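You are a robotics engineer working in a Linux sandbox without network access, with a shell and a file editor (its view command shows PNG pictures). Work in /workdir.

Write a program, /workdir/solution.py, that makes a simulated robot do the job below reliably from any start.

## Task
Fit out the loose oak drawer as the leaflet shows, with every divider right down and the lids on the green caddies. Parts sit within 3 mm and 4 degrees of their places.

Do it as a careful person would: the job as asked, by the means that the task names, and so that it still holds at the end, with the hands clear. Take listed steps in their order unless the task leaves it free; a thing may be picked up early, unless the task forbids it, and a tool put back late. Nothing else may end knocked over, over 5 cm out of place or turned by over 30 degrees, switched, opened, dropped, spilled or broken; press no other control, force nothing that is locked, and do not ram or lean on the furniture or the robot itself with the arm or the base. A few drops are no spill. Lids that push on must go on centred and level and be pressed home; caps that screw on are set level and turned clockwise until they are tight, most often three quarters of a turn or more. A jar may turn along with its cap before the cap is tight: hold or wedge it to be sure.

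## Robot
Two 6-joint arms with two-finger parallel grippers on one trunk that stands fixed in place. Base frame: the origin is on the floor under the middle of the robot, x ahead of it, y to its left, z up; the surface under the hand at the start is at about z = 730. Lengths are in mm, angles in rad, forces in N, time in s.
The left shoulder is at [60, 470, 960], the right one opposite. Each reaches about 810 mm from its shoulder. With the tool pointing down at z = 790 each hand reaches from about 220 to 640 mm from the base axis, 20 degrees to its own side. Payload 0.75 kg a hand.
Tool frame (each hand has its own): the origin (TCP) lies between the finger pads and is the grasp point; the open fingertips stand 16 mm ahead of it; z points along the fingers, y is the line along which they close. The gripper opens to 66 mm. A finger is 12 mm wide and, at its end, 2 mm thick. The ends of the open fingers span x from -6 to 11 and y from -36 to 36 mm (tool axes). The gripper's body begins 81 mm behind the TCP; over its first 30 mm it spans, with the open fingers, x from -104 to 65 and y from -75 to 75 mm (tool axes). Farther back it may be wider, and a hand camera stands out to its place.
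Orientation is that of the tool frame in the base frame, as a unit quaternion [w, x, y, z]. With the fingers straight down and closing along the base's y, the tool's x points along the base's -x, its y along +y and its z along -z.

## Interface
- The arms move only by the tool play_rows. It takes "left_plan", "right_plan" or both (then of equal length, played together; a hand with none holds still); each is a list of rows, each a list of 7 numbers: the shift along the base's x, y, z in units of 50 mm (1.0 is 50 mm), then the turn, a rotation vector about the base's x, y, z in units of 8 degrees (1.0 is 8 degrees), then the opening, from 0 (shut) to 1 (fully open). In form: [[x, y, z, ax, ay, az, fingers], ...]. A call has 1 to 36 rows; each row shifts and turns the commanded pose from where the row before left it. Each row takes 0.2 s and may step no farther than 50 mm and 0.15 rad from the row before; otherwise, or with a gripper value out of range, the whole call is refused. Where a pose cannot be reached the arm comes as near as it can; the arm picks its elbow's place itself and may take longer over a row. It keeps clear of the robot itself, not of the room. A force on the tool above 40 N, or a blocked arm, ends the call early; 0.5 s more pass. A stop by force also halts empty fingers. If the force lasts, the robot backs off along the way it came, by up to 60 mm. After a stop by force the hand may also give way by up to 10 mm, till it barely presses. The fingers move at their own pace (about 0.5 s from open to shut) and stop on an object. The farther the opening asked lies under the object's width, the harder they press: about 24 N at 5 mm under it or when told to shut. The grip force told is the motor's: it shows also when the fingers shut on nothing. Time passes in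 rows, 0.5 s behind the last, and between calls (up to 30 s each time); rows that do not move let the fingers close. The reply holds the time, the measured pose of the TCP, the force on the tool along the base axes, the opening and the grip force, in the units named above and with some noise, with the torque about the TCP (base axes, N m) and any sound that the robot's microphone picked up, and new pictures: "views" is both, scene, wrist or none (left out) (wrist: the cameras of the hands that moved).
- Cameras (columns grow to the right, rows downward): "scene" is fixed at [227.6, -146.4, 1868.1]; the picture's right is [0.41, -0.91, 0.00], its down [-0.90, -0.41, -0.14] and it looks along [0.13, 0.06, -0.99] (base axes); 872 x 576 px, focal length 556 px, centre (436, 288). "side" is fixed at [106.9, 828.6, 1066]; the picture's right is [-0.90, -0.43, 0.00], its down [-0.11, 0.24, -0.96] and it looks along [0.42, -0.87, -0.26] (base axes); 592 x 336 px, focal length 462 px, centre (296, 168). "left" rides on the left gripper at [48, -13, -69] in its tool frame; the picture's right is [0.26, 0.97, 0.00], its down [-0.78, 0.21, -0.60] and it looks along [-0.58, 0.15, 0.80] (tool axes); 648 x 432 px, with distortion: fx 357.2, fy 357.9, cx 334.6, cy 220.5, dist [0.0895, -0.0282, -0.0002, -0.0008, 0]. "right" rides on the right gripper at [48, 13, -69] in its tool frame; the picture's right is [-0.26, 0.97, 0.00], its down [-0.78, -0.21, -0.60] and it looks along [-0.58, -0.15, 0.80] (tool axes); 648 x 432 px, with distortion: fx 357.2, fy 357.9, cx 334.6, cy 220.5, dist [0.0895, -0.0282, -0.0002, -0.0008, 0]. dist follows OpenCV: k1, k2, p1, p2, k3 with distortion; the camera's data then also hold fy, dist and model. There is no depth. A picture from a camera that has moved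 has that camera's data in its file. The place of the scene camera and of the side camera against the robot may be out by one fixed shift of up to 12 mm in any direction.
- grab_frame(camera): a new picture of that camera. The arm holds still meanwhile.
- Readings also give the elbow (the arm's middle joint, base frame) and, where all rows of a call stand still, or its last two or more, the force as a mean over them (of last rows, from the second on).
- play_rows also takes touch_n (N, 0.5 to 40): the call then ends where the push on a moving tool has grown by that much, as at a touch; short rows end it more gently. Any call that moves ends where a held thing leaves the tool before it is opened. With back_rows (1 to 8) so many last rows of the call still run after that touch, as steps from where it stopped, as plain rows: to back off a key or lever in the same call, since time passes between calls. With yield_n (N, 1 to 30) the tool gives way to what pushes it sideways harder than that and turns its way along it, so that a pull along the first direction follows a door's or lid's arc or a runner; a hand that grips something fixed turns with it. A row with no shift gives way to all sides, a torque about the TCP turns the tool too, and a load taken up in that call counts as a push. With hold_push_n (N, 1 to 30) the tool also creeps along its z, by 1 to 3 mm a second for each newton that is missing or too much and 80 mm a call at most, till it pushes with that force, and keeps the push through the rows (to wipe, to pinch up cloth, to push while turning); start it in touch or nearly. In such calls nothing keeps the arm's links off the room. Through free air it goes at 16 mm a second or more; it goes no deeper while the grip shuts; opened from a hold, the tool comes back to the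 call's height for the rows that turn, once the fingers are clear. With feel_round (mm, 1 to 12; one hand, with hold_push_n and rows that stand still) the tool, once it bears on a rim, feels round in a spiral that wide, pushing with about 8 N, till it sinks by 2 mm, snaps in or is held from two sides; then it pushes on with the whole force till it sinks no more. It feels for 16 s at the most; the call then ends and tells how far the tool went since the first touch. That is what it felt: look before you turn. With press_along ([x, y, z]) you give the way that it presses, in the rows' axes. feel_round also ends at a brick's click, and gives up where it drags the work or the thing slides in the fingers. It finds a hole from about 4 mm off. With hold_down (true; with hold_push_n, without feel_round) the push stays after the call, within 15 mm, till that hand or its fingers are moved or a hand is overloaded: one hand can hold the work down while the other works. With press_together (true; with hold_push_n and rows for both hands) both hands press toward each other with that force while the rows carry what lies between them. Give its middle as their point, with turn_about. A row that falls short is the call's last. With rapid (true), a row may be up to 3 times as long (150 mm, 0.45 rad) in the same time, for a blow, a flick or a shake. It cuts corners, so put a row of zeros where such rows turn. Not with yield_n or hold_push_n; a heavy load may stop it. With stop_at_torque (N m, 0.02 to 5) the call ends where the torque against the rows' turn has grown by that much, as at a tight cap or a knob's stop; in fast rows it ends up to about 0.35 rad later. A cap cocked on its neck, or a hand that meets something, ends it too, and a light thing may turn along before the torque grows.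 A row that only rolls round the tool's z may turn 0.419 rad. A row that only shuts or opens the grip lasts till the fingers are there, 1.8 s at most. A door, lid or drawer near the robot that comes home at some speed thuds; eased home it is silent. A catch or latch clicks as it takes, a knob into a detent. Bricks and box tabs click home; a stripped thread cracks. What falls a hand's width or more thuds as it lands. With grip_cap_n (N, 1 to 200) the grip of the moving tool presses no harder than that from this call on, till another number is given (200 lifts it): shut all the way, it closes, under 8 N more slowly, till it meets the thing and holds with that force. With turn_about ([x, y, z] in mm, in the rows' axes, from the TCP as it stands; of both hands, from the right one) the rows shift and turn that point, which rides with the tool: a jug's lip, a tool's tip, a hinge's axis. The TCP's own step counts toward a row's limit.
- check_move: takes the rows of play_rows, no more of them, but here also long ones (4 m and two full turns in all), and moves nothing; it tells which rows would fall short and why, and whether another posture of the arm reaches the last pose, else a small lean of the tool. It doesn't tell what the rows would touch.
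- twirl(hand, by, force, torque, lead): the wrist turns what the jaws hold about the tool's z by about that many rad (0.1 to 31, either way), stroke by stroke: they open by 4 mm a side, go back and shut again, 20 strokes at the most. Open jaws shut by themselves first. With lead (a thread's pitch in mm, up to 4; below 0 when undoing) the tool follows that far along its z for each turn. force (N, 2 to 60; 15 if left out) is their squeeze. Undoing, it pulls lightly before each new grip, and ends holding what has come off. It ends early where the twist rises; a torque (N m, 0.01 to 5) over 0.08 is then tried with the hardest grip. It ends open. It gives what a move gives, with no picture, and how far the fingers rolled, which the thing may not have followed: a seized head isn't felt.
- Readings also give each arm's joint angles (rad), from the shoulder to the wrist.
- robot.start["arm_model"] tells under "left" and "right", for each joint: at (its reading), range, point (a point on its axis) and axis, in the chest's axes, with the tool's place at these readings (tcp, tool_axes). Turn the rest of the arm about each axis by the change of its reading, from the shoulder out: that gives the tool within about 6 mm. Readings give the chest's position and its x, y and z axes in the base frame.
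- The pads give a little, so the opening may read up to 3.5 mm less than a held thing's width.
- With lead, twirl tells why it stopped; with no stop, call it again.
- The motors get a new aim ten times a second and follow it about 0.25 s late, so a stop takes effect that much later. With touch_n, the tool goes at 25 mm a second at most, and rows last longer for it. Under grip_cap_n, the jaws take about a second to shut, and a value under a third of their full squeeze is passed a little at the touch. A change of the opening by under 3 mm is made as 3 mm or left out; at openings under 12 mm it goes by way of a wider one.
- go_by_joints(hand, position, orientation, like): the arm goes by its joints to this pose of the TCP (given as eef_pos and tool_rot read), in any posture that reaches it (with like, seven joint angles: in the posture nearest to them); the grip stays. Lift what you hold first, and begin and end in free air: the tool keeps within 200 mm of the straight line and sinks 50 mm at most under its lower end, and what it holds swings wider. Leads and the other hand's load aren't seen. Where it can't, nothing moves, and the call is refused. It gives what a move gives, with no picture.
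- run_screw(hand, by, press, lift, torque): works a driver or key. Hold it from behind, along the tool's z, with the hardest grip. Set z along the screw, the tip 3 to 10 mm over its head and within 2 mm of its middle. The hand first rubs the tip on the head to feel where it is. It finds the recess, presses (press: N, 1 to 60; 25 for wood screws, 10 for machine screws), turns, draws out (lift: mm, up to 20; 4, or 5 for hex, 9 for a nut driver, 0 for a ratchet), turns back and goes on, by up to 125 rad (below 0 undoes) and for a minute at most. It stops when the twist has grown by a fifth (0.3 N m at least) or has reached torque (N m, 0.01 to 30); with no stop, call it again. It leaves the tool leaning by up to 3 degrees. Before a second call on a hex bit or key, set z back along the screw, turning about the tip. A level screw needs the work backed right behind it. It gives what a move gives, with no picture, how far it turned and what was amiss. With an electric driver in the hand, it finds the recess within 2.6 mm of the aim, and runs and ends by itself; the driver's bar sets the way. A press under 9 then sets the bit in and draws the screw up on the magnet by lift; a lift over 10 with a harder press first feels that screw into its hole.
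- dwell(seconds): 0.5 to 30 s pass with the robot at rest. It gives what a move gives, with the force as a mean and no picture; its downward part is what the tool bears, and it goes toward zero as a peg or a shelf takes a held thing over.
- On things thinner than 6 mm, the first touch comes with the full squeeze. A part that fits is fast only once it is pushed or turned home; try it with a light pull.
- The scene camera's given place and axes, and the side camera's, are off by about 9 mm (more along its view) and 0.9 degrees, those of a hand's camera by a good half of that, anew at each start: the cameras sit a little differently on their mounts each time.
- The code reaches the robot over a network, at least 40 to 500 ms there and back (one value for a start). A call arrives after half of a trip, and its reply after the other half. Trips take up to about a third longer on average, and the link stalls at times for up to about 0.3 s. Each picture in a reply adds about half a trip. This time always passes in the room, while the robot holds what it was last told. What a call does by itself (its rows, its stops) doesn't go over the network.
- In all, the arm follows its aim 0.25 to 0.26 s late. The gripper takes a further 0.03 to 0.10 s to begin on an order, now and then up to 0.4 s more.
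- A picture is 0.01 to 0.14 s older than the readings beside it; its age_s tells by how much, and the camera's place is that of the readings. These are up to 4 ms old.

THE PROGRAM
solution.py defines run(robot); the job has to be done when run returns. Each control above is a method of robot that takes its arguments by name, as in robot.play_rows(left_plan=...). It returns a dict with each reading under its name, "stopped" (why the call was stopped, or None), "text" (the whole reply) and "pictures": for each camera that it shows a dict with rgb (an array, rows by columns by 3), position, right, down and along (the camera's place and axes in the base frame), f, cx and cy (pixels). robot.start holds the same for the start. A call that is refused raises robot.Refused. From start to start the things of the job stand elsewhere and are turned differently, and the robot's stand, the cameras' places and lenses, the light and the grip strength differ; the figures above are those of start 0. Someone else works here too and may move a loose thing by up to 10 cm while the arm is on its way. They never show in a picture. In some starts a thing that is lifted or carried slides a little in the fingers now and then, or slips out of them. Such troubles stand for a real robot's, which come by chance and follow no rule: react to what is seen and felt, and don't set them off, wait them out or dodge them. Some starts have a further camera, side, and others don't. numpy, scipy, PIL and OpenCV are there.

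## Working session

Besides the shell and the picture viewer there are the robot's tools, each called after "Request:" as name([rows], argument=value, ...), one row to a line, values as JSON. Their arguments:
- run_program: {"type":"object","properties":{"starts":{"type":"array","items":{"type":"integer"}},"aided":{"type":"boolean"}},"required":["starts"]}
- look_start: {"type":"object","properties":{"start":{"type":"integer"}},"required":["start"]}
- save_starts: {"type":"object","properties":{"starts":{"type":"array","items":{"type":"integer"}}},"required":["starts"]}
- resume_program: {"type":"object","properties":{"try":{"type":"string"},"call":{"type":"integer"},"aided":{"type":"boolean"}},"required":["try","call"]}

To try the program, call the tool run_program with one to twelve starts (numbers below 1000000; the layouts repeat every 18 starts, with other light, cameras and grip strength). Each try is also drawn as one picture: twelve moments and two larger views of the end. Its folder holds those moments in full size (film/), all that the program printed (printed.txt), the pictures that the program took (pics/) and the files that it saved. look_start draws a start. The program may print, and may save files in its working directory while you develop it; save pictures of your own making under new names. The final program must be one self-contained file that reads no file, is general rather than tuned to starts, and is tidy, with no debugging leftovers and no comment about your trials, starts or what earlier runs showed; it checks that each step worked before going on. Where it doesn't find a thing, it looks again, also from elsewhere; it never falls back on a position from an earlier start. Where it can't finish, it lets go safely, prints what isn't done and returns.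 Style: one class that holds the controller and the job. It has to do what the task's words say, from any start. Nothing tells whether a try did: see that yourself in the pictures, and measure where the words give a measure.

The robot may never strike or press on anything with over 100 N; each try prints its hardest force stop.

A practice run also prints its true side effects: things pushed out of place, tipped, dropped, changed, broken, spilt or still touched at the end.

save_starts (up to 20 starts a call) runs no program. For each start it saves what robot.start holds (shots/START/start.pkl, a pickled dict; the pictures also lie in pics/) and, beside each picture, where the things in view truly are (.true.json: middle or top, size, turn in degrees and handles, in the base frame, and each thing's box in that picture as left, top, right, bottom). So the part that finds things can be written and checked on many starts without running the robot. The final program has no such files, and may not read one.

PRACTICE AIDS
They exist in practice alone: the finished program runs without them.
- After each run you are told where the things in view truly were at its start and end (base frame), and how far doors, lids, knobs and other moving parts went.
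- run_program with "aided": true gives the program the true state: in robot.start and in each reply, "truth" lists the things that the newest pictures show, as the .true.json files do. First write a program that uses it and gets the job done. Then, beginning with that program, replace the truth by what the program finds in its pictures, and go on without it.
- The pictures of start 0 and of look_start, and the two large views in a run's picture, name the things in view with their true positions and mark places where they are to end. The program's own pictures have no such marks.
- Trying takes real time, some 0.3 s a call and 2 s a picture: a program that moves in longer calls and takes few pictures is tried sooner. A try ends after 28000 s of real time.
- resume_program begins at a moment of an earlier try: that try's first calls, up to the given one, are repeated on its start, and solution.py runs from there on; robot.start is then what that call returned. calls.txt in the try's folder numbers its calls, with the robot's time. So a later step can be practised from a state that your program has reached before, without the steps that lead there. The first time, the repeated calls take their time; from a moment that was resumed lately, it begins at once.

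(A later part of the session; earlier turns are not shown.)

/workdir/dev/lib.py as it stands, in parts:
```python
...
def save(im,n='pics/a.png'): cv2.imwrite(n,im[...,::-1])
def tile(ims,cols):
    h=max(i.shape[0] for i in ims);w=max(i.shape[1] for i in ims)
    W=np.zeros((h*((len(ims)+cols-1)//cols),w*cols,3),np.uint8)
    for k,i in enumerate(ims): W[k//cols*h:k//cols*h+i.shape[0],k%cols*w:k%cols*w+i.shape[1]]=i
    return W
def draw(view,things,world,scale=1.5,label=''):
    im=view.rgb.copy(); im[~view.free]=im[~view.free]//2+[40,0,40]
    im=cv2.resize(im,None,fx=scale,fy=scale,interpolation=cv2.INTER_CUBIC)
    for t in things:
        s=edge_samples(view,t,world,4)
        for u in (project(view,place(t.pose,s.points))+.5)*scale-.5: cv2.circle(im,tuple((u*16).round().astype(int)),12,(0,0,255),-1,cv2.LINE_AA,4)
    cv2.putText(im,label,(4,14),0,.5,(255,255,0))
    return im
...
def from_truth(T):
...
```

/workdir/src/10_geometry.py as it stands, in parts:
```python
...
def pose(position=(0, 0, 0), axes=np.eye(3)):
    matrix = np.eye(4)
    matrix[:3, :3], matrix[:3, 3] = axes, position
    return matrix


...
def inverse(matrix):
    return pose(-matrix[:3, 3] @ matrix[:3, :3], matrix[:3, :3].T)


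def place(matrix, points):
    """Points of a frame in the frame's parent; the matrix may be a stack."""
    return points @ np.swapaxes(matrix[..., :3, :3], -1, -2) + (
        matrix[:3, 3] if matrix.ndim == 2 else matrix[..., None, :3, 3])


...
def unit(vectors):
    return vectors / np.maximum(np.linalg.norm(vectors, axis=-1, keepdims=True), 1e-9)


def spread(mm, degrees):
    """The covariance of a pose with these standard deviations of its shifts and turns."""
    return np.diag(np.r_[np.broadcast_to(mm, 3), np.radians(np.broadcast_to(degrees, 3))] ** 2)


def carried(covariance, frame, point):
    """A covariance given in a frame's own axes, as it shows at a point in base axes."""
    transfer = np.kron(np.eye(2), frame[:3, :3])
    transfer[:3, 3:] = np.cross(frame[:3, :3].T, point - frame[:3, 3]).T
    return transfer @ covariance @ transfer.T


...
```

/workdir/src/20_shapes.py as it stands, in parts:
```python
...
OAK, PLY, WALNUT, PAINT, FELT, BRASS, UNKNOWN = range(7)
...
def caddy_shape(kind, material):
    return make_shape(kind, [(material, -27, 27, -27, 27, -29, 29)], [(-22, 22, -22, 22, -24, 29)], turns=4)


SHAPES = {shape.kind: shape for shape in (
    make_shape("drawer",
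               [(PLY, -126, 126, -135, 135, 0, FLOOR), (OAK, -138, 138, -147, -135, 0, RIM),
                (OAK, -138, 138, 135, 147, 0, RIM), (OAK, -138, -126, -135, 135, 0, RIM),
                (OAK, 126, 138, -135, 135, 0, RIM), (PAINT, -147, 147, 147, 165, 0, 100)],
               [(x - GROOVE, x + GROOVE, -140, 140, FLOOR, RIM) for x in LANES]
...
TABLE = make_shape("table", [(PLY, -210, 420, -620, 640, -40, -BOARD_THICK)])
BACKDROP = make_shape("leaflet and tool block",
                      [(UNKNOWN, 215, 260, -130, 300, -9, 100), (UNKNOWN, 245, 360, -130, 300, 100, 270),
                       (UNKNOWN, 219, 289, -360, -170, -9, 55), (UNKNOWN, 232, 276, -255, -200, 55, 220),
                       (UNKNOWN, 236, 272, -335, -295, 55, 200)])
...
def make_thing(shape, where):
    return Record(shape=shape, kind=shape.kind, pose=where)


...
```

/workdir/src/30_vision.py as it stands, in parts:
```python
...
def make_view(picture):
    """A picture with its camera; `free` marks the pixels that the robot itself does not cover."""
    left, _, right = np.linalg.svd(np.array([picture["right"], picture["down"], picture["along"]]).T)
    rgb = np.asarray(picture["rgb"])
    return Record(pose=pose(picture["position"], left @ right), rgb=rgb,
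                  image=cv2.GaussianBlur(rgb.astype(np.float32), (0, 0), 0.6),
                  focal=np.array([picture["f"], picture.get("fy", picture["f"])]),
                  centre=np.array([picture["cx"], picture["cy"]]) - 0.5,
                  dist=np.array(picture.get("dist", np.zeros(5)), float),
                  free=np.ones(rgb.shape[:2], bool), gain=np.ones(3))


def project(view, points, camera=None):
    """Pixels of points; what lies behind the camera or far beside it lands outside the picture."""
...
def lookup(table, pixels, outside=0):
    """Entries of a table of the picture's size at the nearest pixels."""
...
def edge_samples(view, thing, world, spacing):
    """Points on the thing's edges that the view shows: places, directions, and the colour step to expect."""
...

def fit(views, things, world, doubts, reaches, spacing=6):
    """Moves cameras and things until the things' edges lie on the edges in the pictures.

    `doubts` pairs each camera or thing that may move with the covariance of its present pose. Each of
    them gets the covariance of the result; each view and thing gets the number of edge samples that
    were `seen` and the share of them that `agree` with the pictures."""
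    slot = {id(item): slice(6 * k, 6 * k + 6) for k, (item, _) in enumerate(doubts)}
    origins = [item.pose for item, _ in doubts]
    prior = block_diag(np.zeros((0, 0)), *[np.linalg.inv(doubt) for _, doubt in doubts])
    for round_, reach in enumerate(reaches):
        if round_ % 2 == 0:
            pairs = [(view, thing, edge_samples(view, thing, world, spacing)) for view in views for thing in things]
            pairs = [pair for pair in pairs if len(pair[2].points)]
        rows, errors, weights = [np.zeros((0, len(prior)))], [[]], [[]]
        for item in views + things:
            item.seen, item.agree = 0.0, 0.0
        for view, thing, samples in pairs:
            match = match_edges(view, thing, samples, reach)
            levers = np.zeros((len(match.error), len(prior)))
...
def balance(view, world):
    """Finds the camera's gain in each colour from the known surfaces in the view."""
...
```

View /workdir/pics/a.png

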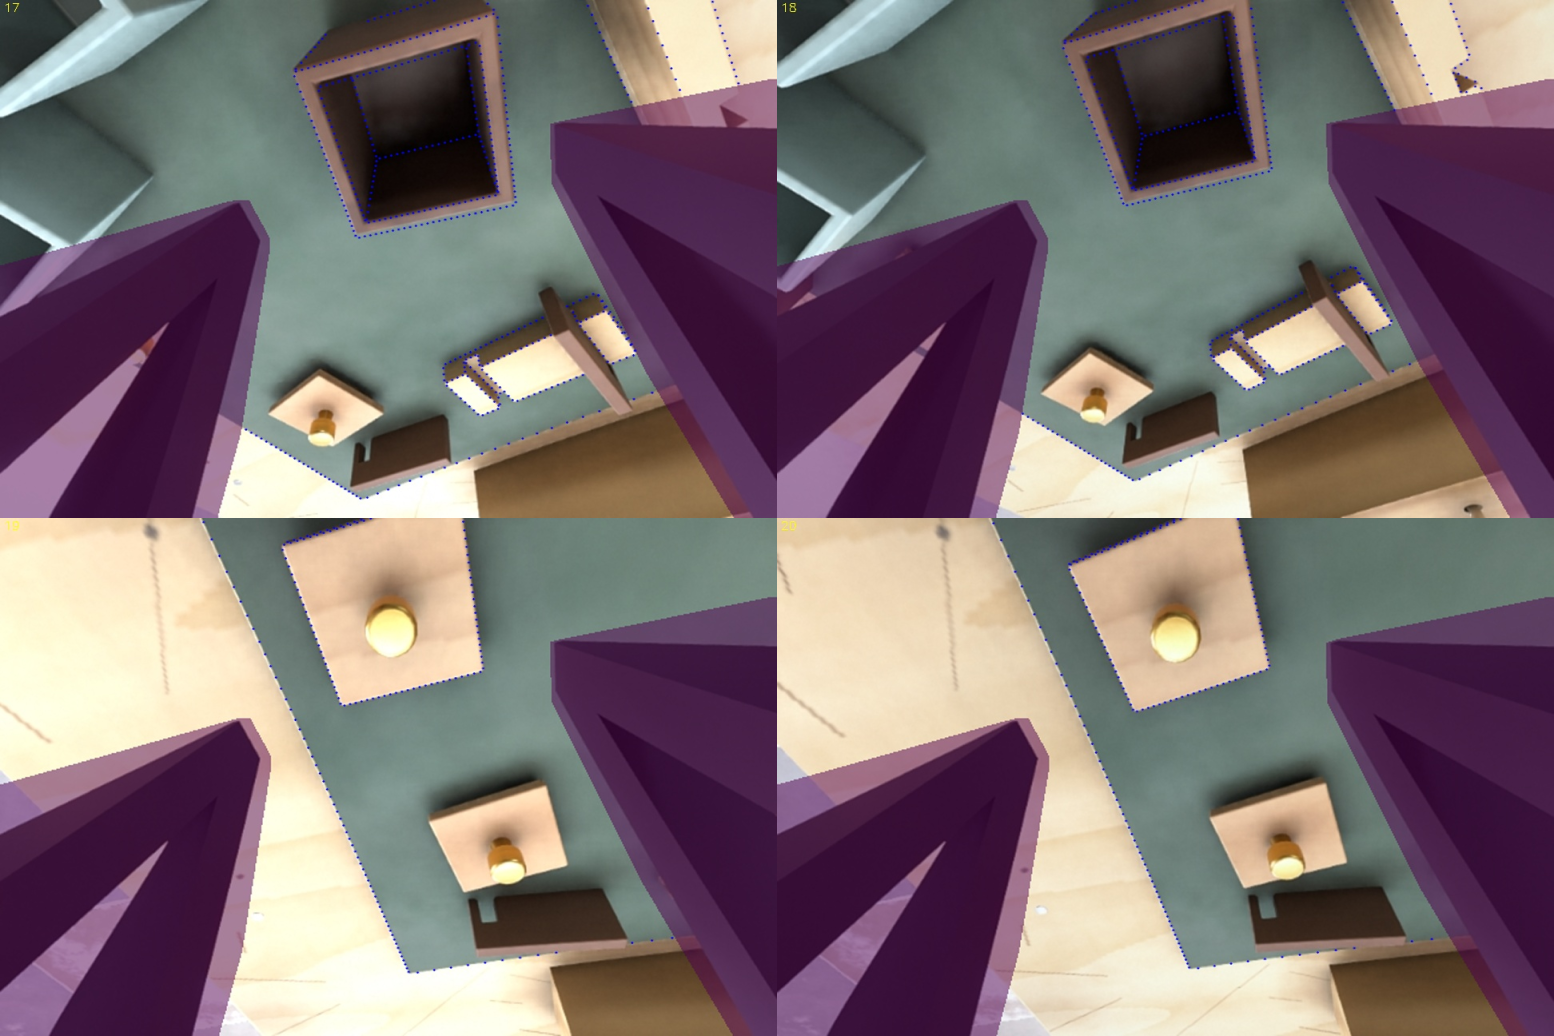

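```bash
cd /workdir
python3 - <<'EOF'
s=open('src/30_vision.py').read()
s=s.replace('''def fit(views, things, world, doubts, reaches, spacing=6):
    """Moves cameras and things until the things' edges lie on the edges in the pictures.

    `doubts` pairs each camera or thing that may move with the covariance of its present pose. Each of
    them gets the covariance of the result; each view and thing gets the number of edge samples that
    were `seen` and the share of them that `agree` with the pictures."""
''','''def gradients(view, blur):
    """The picture's colour gradients at about this blur, scaled so that an edge gives its step."""
    blur = 2 ** (np.clip(np.round(2 * np.log2(blur)), -1, 7) / 2)
    if blur not in view.gradients:
        smooth = cv2.GaussianBlur(view.image, (0, 0), blur) * np.float32(0.313 * np.hypot(blur, 1))
        view.gradients[blur] = np.stack([cv2.Sobel(smooth, -1, 1, 0), cv2.Sobel(smooth, -1, 0, 1)], 2)
    return view.gradients[blur]


def edge_support(view, thing, samples, poses, tolerance):
    """How many of the thing's edge samples the picture bears out, within some mm, for each of these nearby poses."""
    pixels, ahead, beside = (project(view, place(thing.pose, samples.points + shift))
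                             for shift in (0, samples.along, samples.across))
    tangent = unit(ahead - pixels)
    normal = tangent[:, ::-1] * [-1, 1]
    normal *= np.sign(((beside - pixels) * normal).sum(1))[:, None]
    scale = view.focal[0] / np.median(np.linalg.norm(place(thing.pose, samples.points) - view.pose[:3, 3], axis=1))
    spots = project(view, place(poses, samples.points))
    slope = lookup(gradients(view, tolerance * scale), spots)
    across, along = (np.einsum("knac,na->knc", slope, axis.astype(np.float32)) for axis in (normal, tangent))
    signed = np.linalg.norm(samples.step, axis=1) > 25
    strength = np.where(signed, np.einsum("knc,nc->kn", across, unit(samples.step).astype(np.float32)),
                        0.5 * np.linalg.norm(across, axis=2))
    strength = np.maximum(strength - np.linalg.norm(along, axis=2), 0)
    return np.where(lookup(view.free, spots), strength / (strength + 18), 0.25) @ np.where(signed, 1, 0.5)


def search(views, thing, world, doubt, count=1500):
    """Moves a thing to the pose, within its doubt or well beyond, that the edges in the pictures bear out best."""
    random, root = np.random.default_rng(0), np.linalg.cholesky(doubt)
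    origin, kept = thing.pose, np.zeros((1, 6))
    for width, tolerance in ((1.5, 2.5), (0.5, 1.8), (0.25, 1.2), (0.12, 0.8)):
        noise = random.normal(size=(count, 6)) * random.choice([0.5, 1, 1.5], (count, 1))
        draws = np.r_[kept, np.resize(kept, (count, 6)) + width * noise]
        steps, poses = draws @ root.T, np.tile(origin, (len(draws), 1, 1))
        poses[:, :3, 3] += steps[:, :3]
        poses[:, :3, :3] = Rotation.from_rotvec(steps[:, 3:]).as_matrix() @ origin[:3, :3]
        score = -1.5 * np.sqrt(1 + draws ** 2).sum(1)
        for view in views:
            samples = edge_samples(view, thing, world, 9)
            if len(samples.points):
                score += edge_support(view, thing, samples, poses, tolerance)
        order = np.argsort(-score)
        kept, thing.pose = draws[order[:int(40 * width) + 5]], poses[order[0]]


def fit(views, things, world, doubts, reaches, sought=(), spacing=6):
    """Moves cameras and things until the things' edges lie on the edges in the pictures.

    `doubts` pairs each camera or thing that may move with the covariance of its present pose; those that are
    `sought` may be too far off to be drawn in by the nearest edges. Each of them gets the covariance of the
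    result; each view and thing gets the number of edge samples that were `seen` and the share that `agree`."""
''')
s=s.replace('''    for round_, reach in enumerate(reaches):
''','''    for item, doubt in doubts:
        if any(item is thing for thing in sought):
            search(views, item, world, doubt)
    for round_, reach in enumerate(reaches):
''')
s=s.replace("gain=np.ones(3))","gain=np.ones(3), gradients={})")
open('src/30_vision.py','w').write(s)
s=open('src/20_shapes.py').read()
s=s.replace('''[(material, -27, 27, -27, 27, -29, 29)], [(-22, 22, -22, 22, -24, 29)], turns=4)''','''[(material, -27, 27, -27, 27, -29, 29)], [(-22, 22, -22, 22, -29, 29)],
                      [(UNKNOWN, -22, 22, -22, 22, -29, -24)], turns=4)''')
open('src/20_shapes.py','w').write(s)
EOF
cat >> dev/lib.py <<'EOF'
def six(v): return np.r_[v[:3],np.degrees(v[3:])].round(1)
def load_case(c):
    W=[]
    for w in c['world']: t=make_thing(SHAPES[w['kind']],w['pose'].copy()); t.seat=w['seat']; W.append(t)
    V=[]
    for v in c['views']:
        r=Record(**v); r.rgb=cv2.imdecode(v['png'],1); r.free=cv2.imdecode(v['free'],0)>0; r.image=cv2.GaussianBlur(r.rgb.astype(np.float32),(0,0),.6); r.gradients={}; V.append(r)
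    return W,V,[make_thing(TABLE,W[0].pose),make_thing(BACKDROP,W[0].pose)]+W
EOF
cat > dev/t25.py <<'EOF'
exec(open('dev/lib.py').read())
import time
show=[int(a) for a in sys.argv[2:]]; ims=[]
for c in pickle.load(open('cases/%s.pkl'%sys.argv[1],'rb')):
    if not c['doubts'] or (show and c['call'] not in show): continue
    i,d=c['doubts'][0]; H=[T for T,j in c['held'].values() if j==i]
    if not H: continue
    W,V,world=load_case(c); p=W[i]; dr=W[1]; old=p.pose
    d=carried(spread((3,1,4),(.7,4,.7)),H[0]@pose(10*Z),p.pose[:3,3]); t0=time.time()
    for v in V: balance(v,world)
    fit(V,[W[0],dr,p],world,[(dr,spread((2,2,.1),(.04,.04,.6))),(p,d)]+[(v,v.doubt) for v in V],(6,4,3,2,1.5,1.5),[p])
    T=from_truth(c['truth']); td=[t for t in T if t.kind=='drawer']; tp=[t for t in T if t.kind==p.kind]
    if not td or not tp: continue
    tp=min(tp,key=lambda t:np.linalg.norm(t.pose[:3,3]-p.pose[:3,3]))
    e=(inverse(dr.pose)@p.pose)[:3,3]-(inverse(td[0].pose)@tp.pose)[:3,3]; tl=np.degrees(np.arccos(abs(p.pose[2,2])))
    bad=np.abs(e).max()>1.8 or abs(tl-tp.tilt)>1.3
    print('%d %s %.2f/%d'%(c['call'],p.kind[:4],p.agree,p.seen),e.round(1),'%.1f/%d'%(tl,tp.tilt),'BAD' if bad else '',end=' | ')
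    if show: ims+=[draw(v,[dr,p],world,1.2,str(c['call'])) for v in V]
print('%.2fs'%(time.time()-t0))
if show: save(tile(ims,2))
EOF
python3 dev/t25.py 015_start17 > /tmp/a & python3 dev/t25.py 015_start0; wait; cat /tmp/a
```

```text
34 one- 0.13/77 [-4.9  1.9  6.9] 9.4/2 BAD | 49 one- 0.84/183 [ 1.2 -0.6 -1.2] 2.1/2  | 51 one- 0.85/183 [ 1.4 -0.9 -0.6] 0.4/0  | 64 one- 0.78/108 [ 0.9  1.  -2.2] 0.3/0 BAD | 81 lane 0.68/158 [-0.6  1.3 -1.3] 2.2/2  | 94 lane 0.80/184 [-0.6  2.1  1.1] 3.9/4 BAD | 97 lane 0.83/223 [-0.4  1.3  0.4] 0.4/0  | 104 lane 0.87/179 [-0.4  1.2  0.1] 0.9/0  | 106 lane 0.88/188 [-0.7  0.5  0.4] 0.5/1  | 108 lane 0.90/188 [-0.5  0.9  0.6] 0.4/1  | 122 lane 0.82/116 [-0.9  0.   1. ] 0.3/1  | 124 lane 0.89/222 [-0.8  0.4  0.8] 1.1/2  | 126 lane 0.89/224 [-1.   0.   0.3] 0.3/2 BAD | 139 lane 0.82/114 [-0.   0.1  1.1] 0.3/1  | 141 lane 0.88/188 [-0.8  0.6  0.9] 1.0/2  | 144 lane 0.88/225 [-0.5  0.1  1.1] 0.2/2 BAD | 157 lane 0.84/115 [-1.1  0.1  1. ] 0.1/1  | 159 lane 0.88/186 [-0.8 -0.2  1.1] 0.6/2 BAD | 162 lane 0.90/185 [-0.4  0.7  0.6] 0.0/2 BAD | 174 lane 0.80/154 [-0.5  0.4  0.5] 9.7/10  | 195 lane 0.93/181 [-0.1  0.2  0.1] 0.5/0  | 198 lane 0.91/178 [-0.5  0.1 -0.2] 0.4/1  | 212 lane 0.83/145 [ 0.9  0.4 -0.8] 9.3/10  | 214 lane 0.84/142 [ 0.7  0.1 -0.1] 9.4/9  | 217 lane 0.83/156 [0.7 0.4 0.1] 8.9/9  | 231 lane 0.78/146 [ 1.5  0.3 -1.3] 9.2/10  | 233 lane 0.80/147 [0.5 0.5 0. ] 9.1/9  | 235 lane 0.83/155 [0.3 0.6 0.2] 8.8/9  | 249 lane 0.83/145 [ 0.6  0.8 -0.9] 9.5/10  | 251 lane 0.85/148 [ 0.8  0.2 -0.2] 9.0/9  | 254 lane 0.86/156 [ 0.6  0.9 -0.1] 8.3/8  | 268 lane 0.79/141 [ 1.5  0.4 -1.1] 9.2/10  | 270 lane 0.86/150 [ 0.5  0.3 -0.2] 9.1/9  | 272 lane 0.86/156 [ 0.7  0.3 -0.5] 8.7/9  | 283 lane 0.82/143 [ 1.3  0.9 -1.3] 9.4/10  | 300 long 0.41/134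 [ 3.2 -1.7  3.8] 9.6/14 BAD | 0.36s
39 one- 0.84/131 [0.6 0.  0.1] 0.7/0  | 42 one- 0.91/122 [ 1.  -0.5  0.1] 0.1/1  | 58 one- 0.98/53 [ 0.5 -0.4 -0.8] 0.6/0  | 78 lane 0.92/218 [ 0.7 -0.5 -1.6] 3.9/4  | 81 lane 0.85/218 [ 0.3 -0.3 -0.7] 3.0/3  | 89 lane 0.83/210 [ 0.   0.5 -0.8] 0.7/1  | 91 lane 0.85/222 [ 0.4  0.1 -0.4] 4.7/5  | 94 lane 0.91/215 [ 0.3  0.9 -0.8] 2.5/3  | 102 lane 0.82/205 [ 1.5 -0.6 -0.5] 0.9/1  | 104 lane 0.87/195 [-2.1 -7.7 -1.7] 4.4/5 BAD | 107 lane 0.88/199 [-1.9 -8.3 -1.4] 4.2/4 BAD | 117 lane 0.79/154 [-2.6 -8.7 -0.4] 9.3/10 BAD | 119 lane 0.84/223 [-1.6 -8.  -1.3] 5.9/6 BAD | 122 lane 0.86/175 [-2.4 -9.  -1.4] 8.9/9 BAD | 132 lane 0.82/158 [-1.3 -4.1 -1.1] 9.2/10 BAD | 134 lane 0.83/220 [ 0.3 -0.2 -0.9] 1.6/2  | 137 lane 0.84/222 [ 1.1  0.4 -0.3] 0.1/1  | 151 lane 0.80/163 [ 0.8  0.  -0.8] 9.8/10  | 170 lane 0.78/152 [0.1 0.3 0.3] 1.5/1  | 173 lane 0.75/151 [0.4 0.1 0.1] 1.0/1  | 183 lane 0.81/123 [-0.2  0.3 -0.2] 9.8/10  | 185 lane 0.82/149 [ 0.4 -0.2 -0.2] 9.1/9  | 188 lane 0.81/149 [ 0.3  1.  -0.3] 8.7/9  | 198 lane 0.82/112 [-0.2  0.4 -0.3] 9.3/9  | 200 lane 0.76/143 [0.5 0.8 0.2] 8.6/9  | 202 lane 0.81/145 [-0.4  0.8  0.6] 2.8/3  | 218 lane 0.91/88 [ 0.1  0.7 -0.2] 0.4/0  | 234 long 0.61/127 [ 0.2 -1.2  3.7] 8.2/13 BAD | 249 long 0.75/108 [ 0.1 -0.4  0.3] 5.5/6  | 251 long 0.72/116 [-0.6  0.3  0.9] 6.0/6  | 260 long 0.69/107 [0.1 0.2 0.6] 10.1/11  | 262 long 0.72/112 [0.2 0.6 1.3] 9.5/10  | 265 long 0.73/116 [0.  0.2 1.2] 10.2/10  | 275 long 0.67/107 [0.3 0.9 0.8] 10.1/11  | 277 long 0.74/116 [-0.6  0.3  1.2] 10.0/10  | 278 long 0.73/117 [-0.5  0.6  0.8] 10.1/10  | 286 long 0.65/109 [-0.2  0.6  0.9] 10.1/11  | 288 long 0.73/108 [-0.8  0.2  1.6] 9.7/10  | 290 long 0.74/116 [-0.1  0.   1. ] 10.0/10  | 300 long 0.64/108 [-0.8  0.4  1.7] 10.2/11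  | 302 long 0.74/114 [-0.9  0.2  1.3] 9.8/10  | 305 long 0.75/115 [-0.6  0.7  1.4] 10.2/11  | 315 long 0.67/110 [-0.2  0.4  1.8] 10.2/11  | 0.43s
```

```bash
cd /workdir && python3 dev/t25.py 015_start0 34 300 81 126; python3 dev/t25.py 015_start17 234 >/dev/null; python3 dev/t25.py 015_start0 34 300 81 >/dev/null
```

```text
34 one- 0.13/77 [-4.9  1.9  6.9] 9.4/2 BAD | 81 lane 0.68/158 [-0.6  1.3 -1.3] 2.2/2  | 126 lane 0.89/224 [-1.   0.   0.3] 0.3/2 BAD | 300 long 0.41/134 [ 3.2 -1.7  3.8] 9.6/14 BAD | 0.39s
```

View /workdir/pics/a.png

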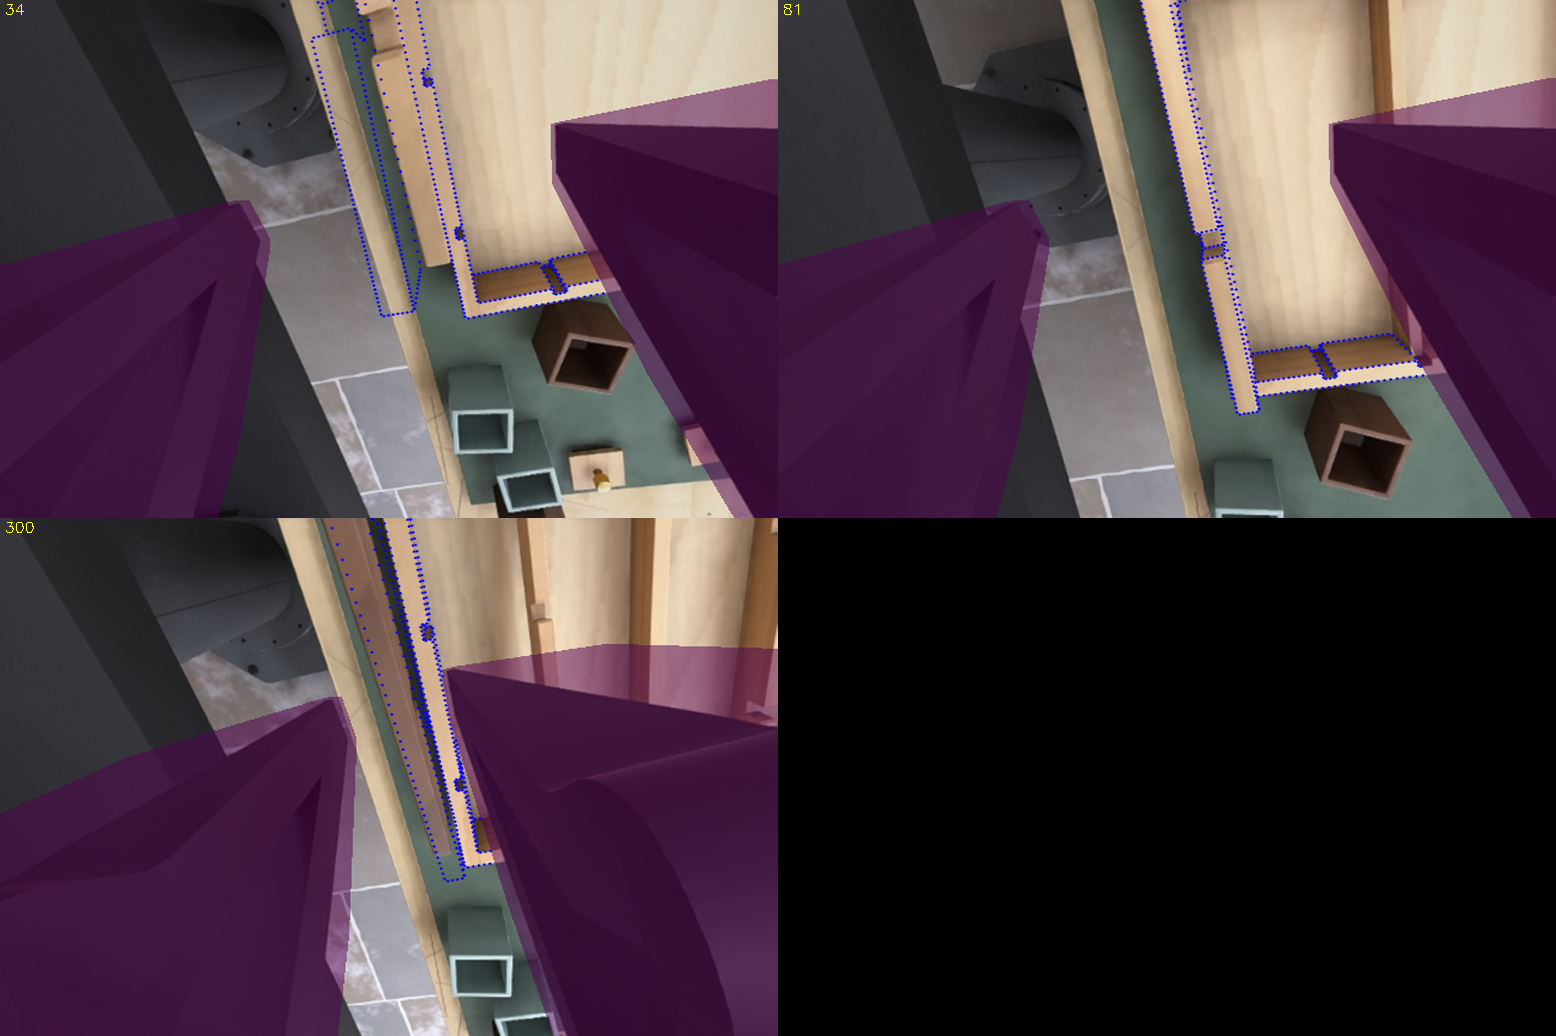

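```bash
cd /workdir && python3 - <<'EOF'
s=open('src/30_vision.py').read()
i=s.index("def search("); j=s.index("def fit(")
s=s[:i]+'''def search(views, thing, world, doubt):
    """Moves a thing to the pose, within its doubt or well beyond, that the edges in the pictures bear out best."""
    random, root, origin = np.random.default_rng(0), np.linalg.cholesky(doubt), thing.pose
    stages, found = [(1.3, 2.5, 2000), (0.5, 1.7, 900), (0.25, 1.1, 500), (0.1, 0.7, 300)], []
    for first in (0, 2):
        kept, thing.pose = np.zeros((1, 6)), origin
        for width, tolerance, count in stages[first:]:
            noise = random.normal(size=(count, 6)) * random.choice([0.5, 1, 1.5], (count, 1))
            draws = np.r_[kept, np.resize(kept, (count, 6)) + width * noise]
            steps, poses = draws @ root.T, np.tile(origin, (len(draws), 1, 1))
            poses[:, :3, 3] += steps[:, :3]
            poses[:, :3, :3] = Rotation.from_rotvec(steps[:, 3:]).as_matrix() @ origin[:3, :3]
            score = -0.3 * (draws ** 2).sum(1)
            for view in views:
                samples = edge_samples(view, thing, world, 9)
                if len(samples.points):
                    score += edge_support(view, thing, samples, poses, tolerance)
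            order = np.argsort(-score)
            kept, thing.pose = draws[order[:int(40 * width) + 3]], poses[order[0]]
        found.append((score.max(), thing.pose))
    thing.pose = max(found, key=lambda result: result[0])[1]


'''+s[j:]
s=s.replace("strength / (strength + 18), 0.25) @","strength / (strength + 18) - 0.25, 0) @")
open('src/30_vision.py','w').write(s)
s=open('dev/t25.py').read()
s=s.replace("1.5,1.5),[p])","1.5,1.5),[dr,p])").replace("spread((2,2,.1),(.04,.04,.6))","spread((4,4,.1),(.04,.04,1.2))")
s=s.replace("    print('%d %s","    N+=1\n    if bad or show: print('%d %s").replace("ims=[]","ims=[]; N=0").replace("print('%.2fs'","print(N,'%.2fs'").replace("abs(tl-tp.tilt)>1.3","abs(tl-tp.tilt)>2")
open('dev/t25.py','w').write(s)
EOF
python3 dev/t25.py 015_start17 > /tmp/a & python3 dev/t25.py 015_start0; wait; cat /tmp/a
```

```text
34 one- 0.64/113 [-0.8 -0.5 -2.4] 1.3/2 BAD | 94 lane 0.79/184 [-0.6  2.1  1.2] 4.0/4 BAD | 122 lane 0.86/112 [-1.   1.9  1.1] 1.4/1 BAD | 139 lane 0.84/113 [-0.1  1.8  1.1] 0.7/1 BAD | 300 long 0.41/135 [ 3.2 -1.8  3.6] 9.7/14 BAD | 36 0.49s
234 long 0.63/128 [ 0.2 -1.3  3.7] 8.2/13 BAD | 43 0.77s
```

```bash
cd /workdir && python3 - <<'EOF'
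import pickle,numpy as np
st,c=pickle.load(open('runs/015_start17/calls.pkl','rb'))
for i in range(319,339):
    n,k,q=c[i]; h='left' if 'left_plan' in k else 'right'
    print(i+1,h,len(k[h+'_plan']),q['time'],q[h+'_eef_pos'],q[h+'_gripper_width'],q[h+'_wrist_force'],q['stopped'],[ (x['centre'],x['yaw'],x['tilt']) for x in q.get('truth') or [] if x['name']=='loose oak drawer' and q.get('pictures')], np.round(np.sum(k[h+'_plan'],0)[:3]*50))
EOF
tail -28 runs/015_start17/out.txt | head -9 | cut -c1-150
```

```text
320 left 1 494.8 [302.6, 57.9, 979.1] 66.0 [-0.1, 1.8, 0.2] None [([419.0, 15.0, 789.0], 178.0, 0)] [0. 0. 0.]
321 right 35 512.2 [232.5, -608.7, 1045.7] 16.0 [6.3, -4.5, 2.8] None [] [-147. -539.  135.]
322 left 8 514.4 [288.0, 4.3, 857.5] 34.0 [-4.7, 10.6, 0.0] None [] [ -14.  -57. -124.]
323 left 1 515.1 [287.8, 4.1, 857.5] 34.0 [-4.6, 10.3, -0.4] None [([419.0, 15.0, 789.0], 178.0, 0)] [0. 0. 0.]
324 left 3 516.4 [287.4, 0.6, 837.3] 34.0 [2.0, -1.7, 3.0] None [] [ -1.  -2. -25.]
325 left 2 517.4 [289.0, 1.3, 822.7] 34.0 [-0.4, 1.1, 2.0] None [] [  3.   2. -14.]
326 left 2 518.4 [287.0, 0.6, 808.7] 34.0 [1.0, -2.5, 3.4] None [] [ -3.  -1. -14.]
327 left 2 519.4 [286.8, 1.0, 800.7] 34.0 [0.2, -1.3, 2.8] None [] [ 2.  1. -8.]
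328 left 2 520.3 [288.5, 0.1, 798.0] 34.0 [-4.7, 8.6, 1.6] None [] [ 3. -4.  0.]
329 left 2 521.3 [289.1, 0.5, 796.1] 34.0 [0.6, -2.5, 4.0] None [] [-2.  4. -4.]
330 left 2 522.2 [289.4, 0.8, 795.8] 34.0 [-2.3, 3.7, 2.0] None [] [-0. -3.  4.]
331 left 2 523.4 [288.4, 0.8, 795.9] 12.0 [-4.4, 8.3, -0.5] None [] [0. 0. 0.]
332 left 21 527.4 [213.8, 3.6, 796.0] 12.0 [12.9, -10.7, -3.4] None [] [-125.   -6.   17.]
333 left 3 528.6 [237.1, -0.4, 803.8] 12.0 [-9.0, 12.5, -6.6] None [] [50.  2.  1.]
334 left 2 529.7 [244.7, -0.1, 805.7] 34.0 [-1.8, 4.3, -0.7] None [] [0. 0. 0.]
335 left 9 532.1 [274.7, 0.3, 876.4] 34.0 [0.4, 0.1, -4.4] None [] [28.  2. 83.]
336 left 9 534.5 [358.6, 128.7, 1002.3] 66.0 [7.7, -9.8, 0.8] None [] [ 80. 138. 116.]
337 left 1 535.3 [358.5, 128.8, 1002.3] 66.0 [7.9, -8.9, 0.2] None [([368.0, 12.0, 789.0], 178.0, 0)] [0. 0. 0.]
338 left 9 539.0 [219.8, 15.9, 854.0] 66.0 [1.3, -1.8, 3.5] None [] [-139. -119. -165.]
339 left 1 539.7 [219.4, 16.3, 853.2] 66.0 [-0.2, 1.7, 3.7] None [([368.0, 12.0, 789.0], 178.0, 0)] [0. 0. 0.]
[320 t495] DONE long divider est [-0.4  1.3 58.1  0.3 -0.2 -0.2] TRUE [ 5.3  1.6 30. ] yaw 1.0 tilt 10.0
[320 t495] PLAN short divider [92.5 30. ] cost 6.3 slide 125 (('right', 345),) [ 575. -189.  755.] lean 12 cpu 9.2
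[323 t515]  look#110 left agree 0.96/167 cam [ 0.   0.1 -0.5  0.1 -0.1 -0. ] drawer 0.96/149 [-0.1 -0.1  0. ]
[337 t535]  look#111 left agree 0.67/410 cam [-0.2 -0.3 -0.1 -0.  -0.1 -0.1] drawer 0.59/308 [ 4.7 -4.4 -0.4]
[337 t535]     drawer 0.59/308 moved [ 4.7 -4.4  0.  -0.   0.  -0.4] sd [0.6 0.7 0.1 0.  0.  0.1]
[337 t535] PLAN short divider [92.5 30. ] cost 6.0 slide 50 (('right', 345),) [ 575. -189.  755.] lean 12 cpu 1.0
[339 t540]  look#112 left agree 0.50/83 cam [-0.2  0.   0.1 -0.   0.  -0.1] drawer 0.41/68 [0. 0. 0.]
[339 t540] Traceback (most recent call last):
  File "solution.py", line 1326, in run
```

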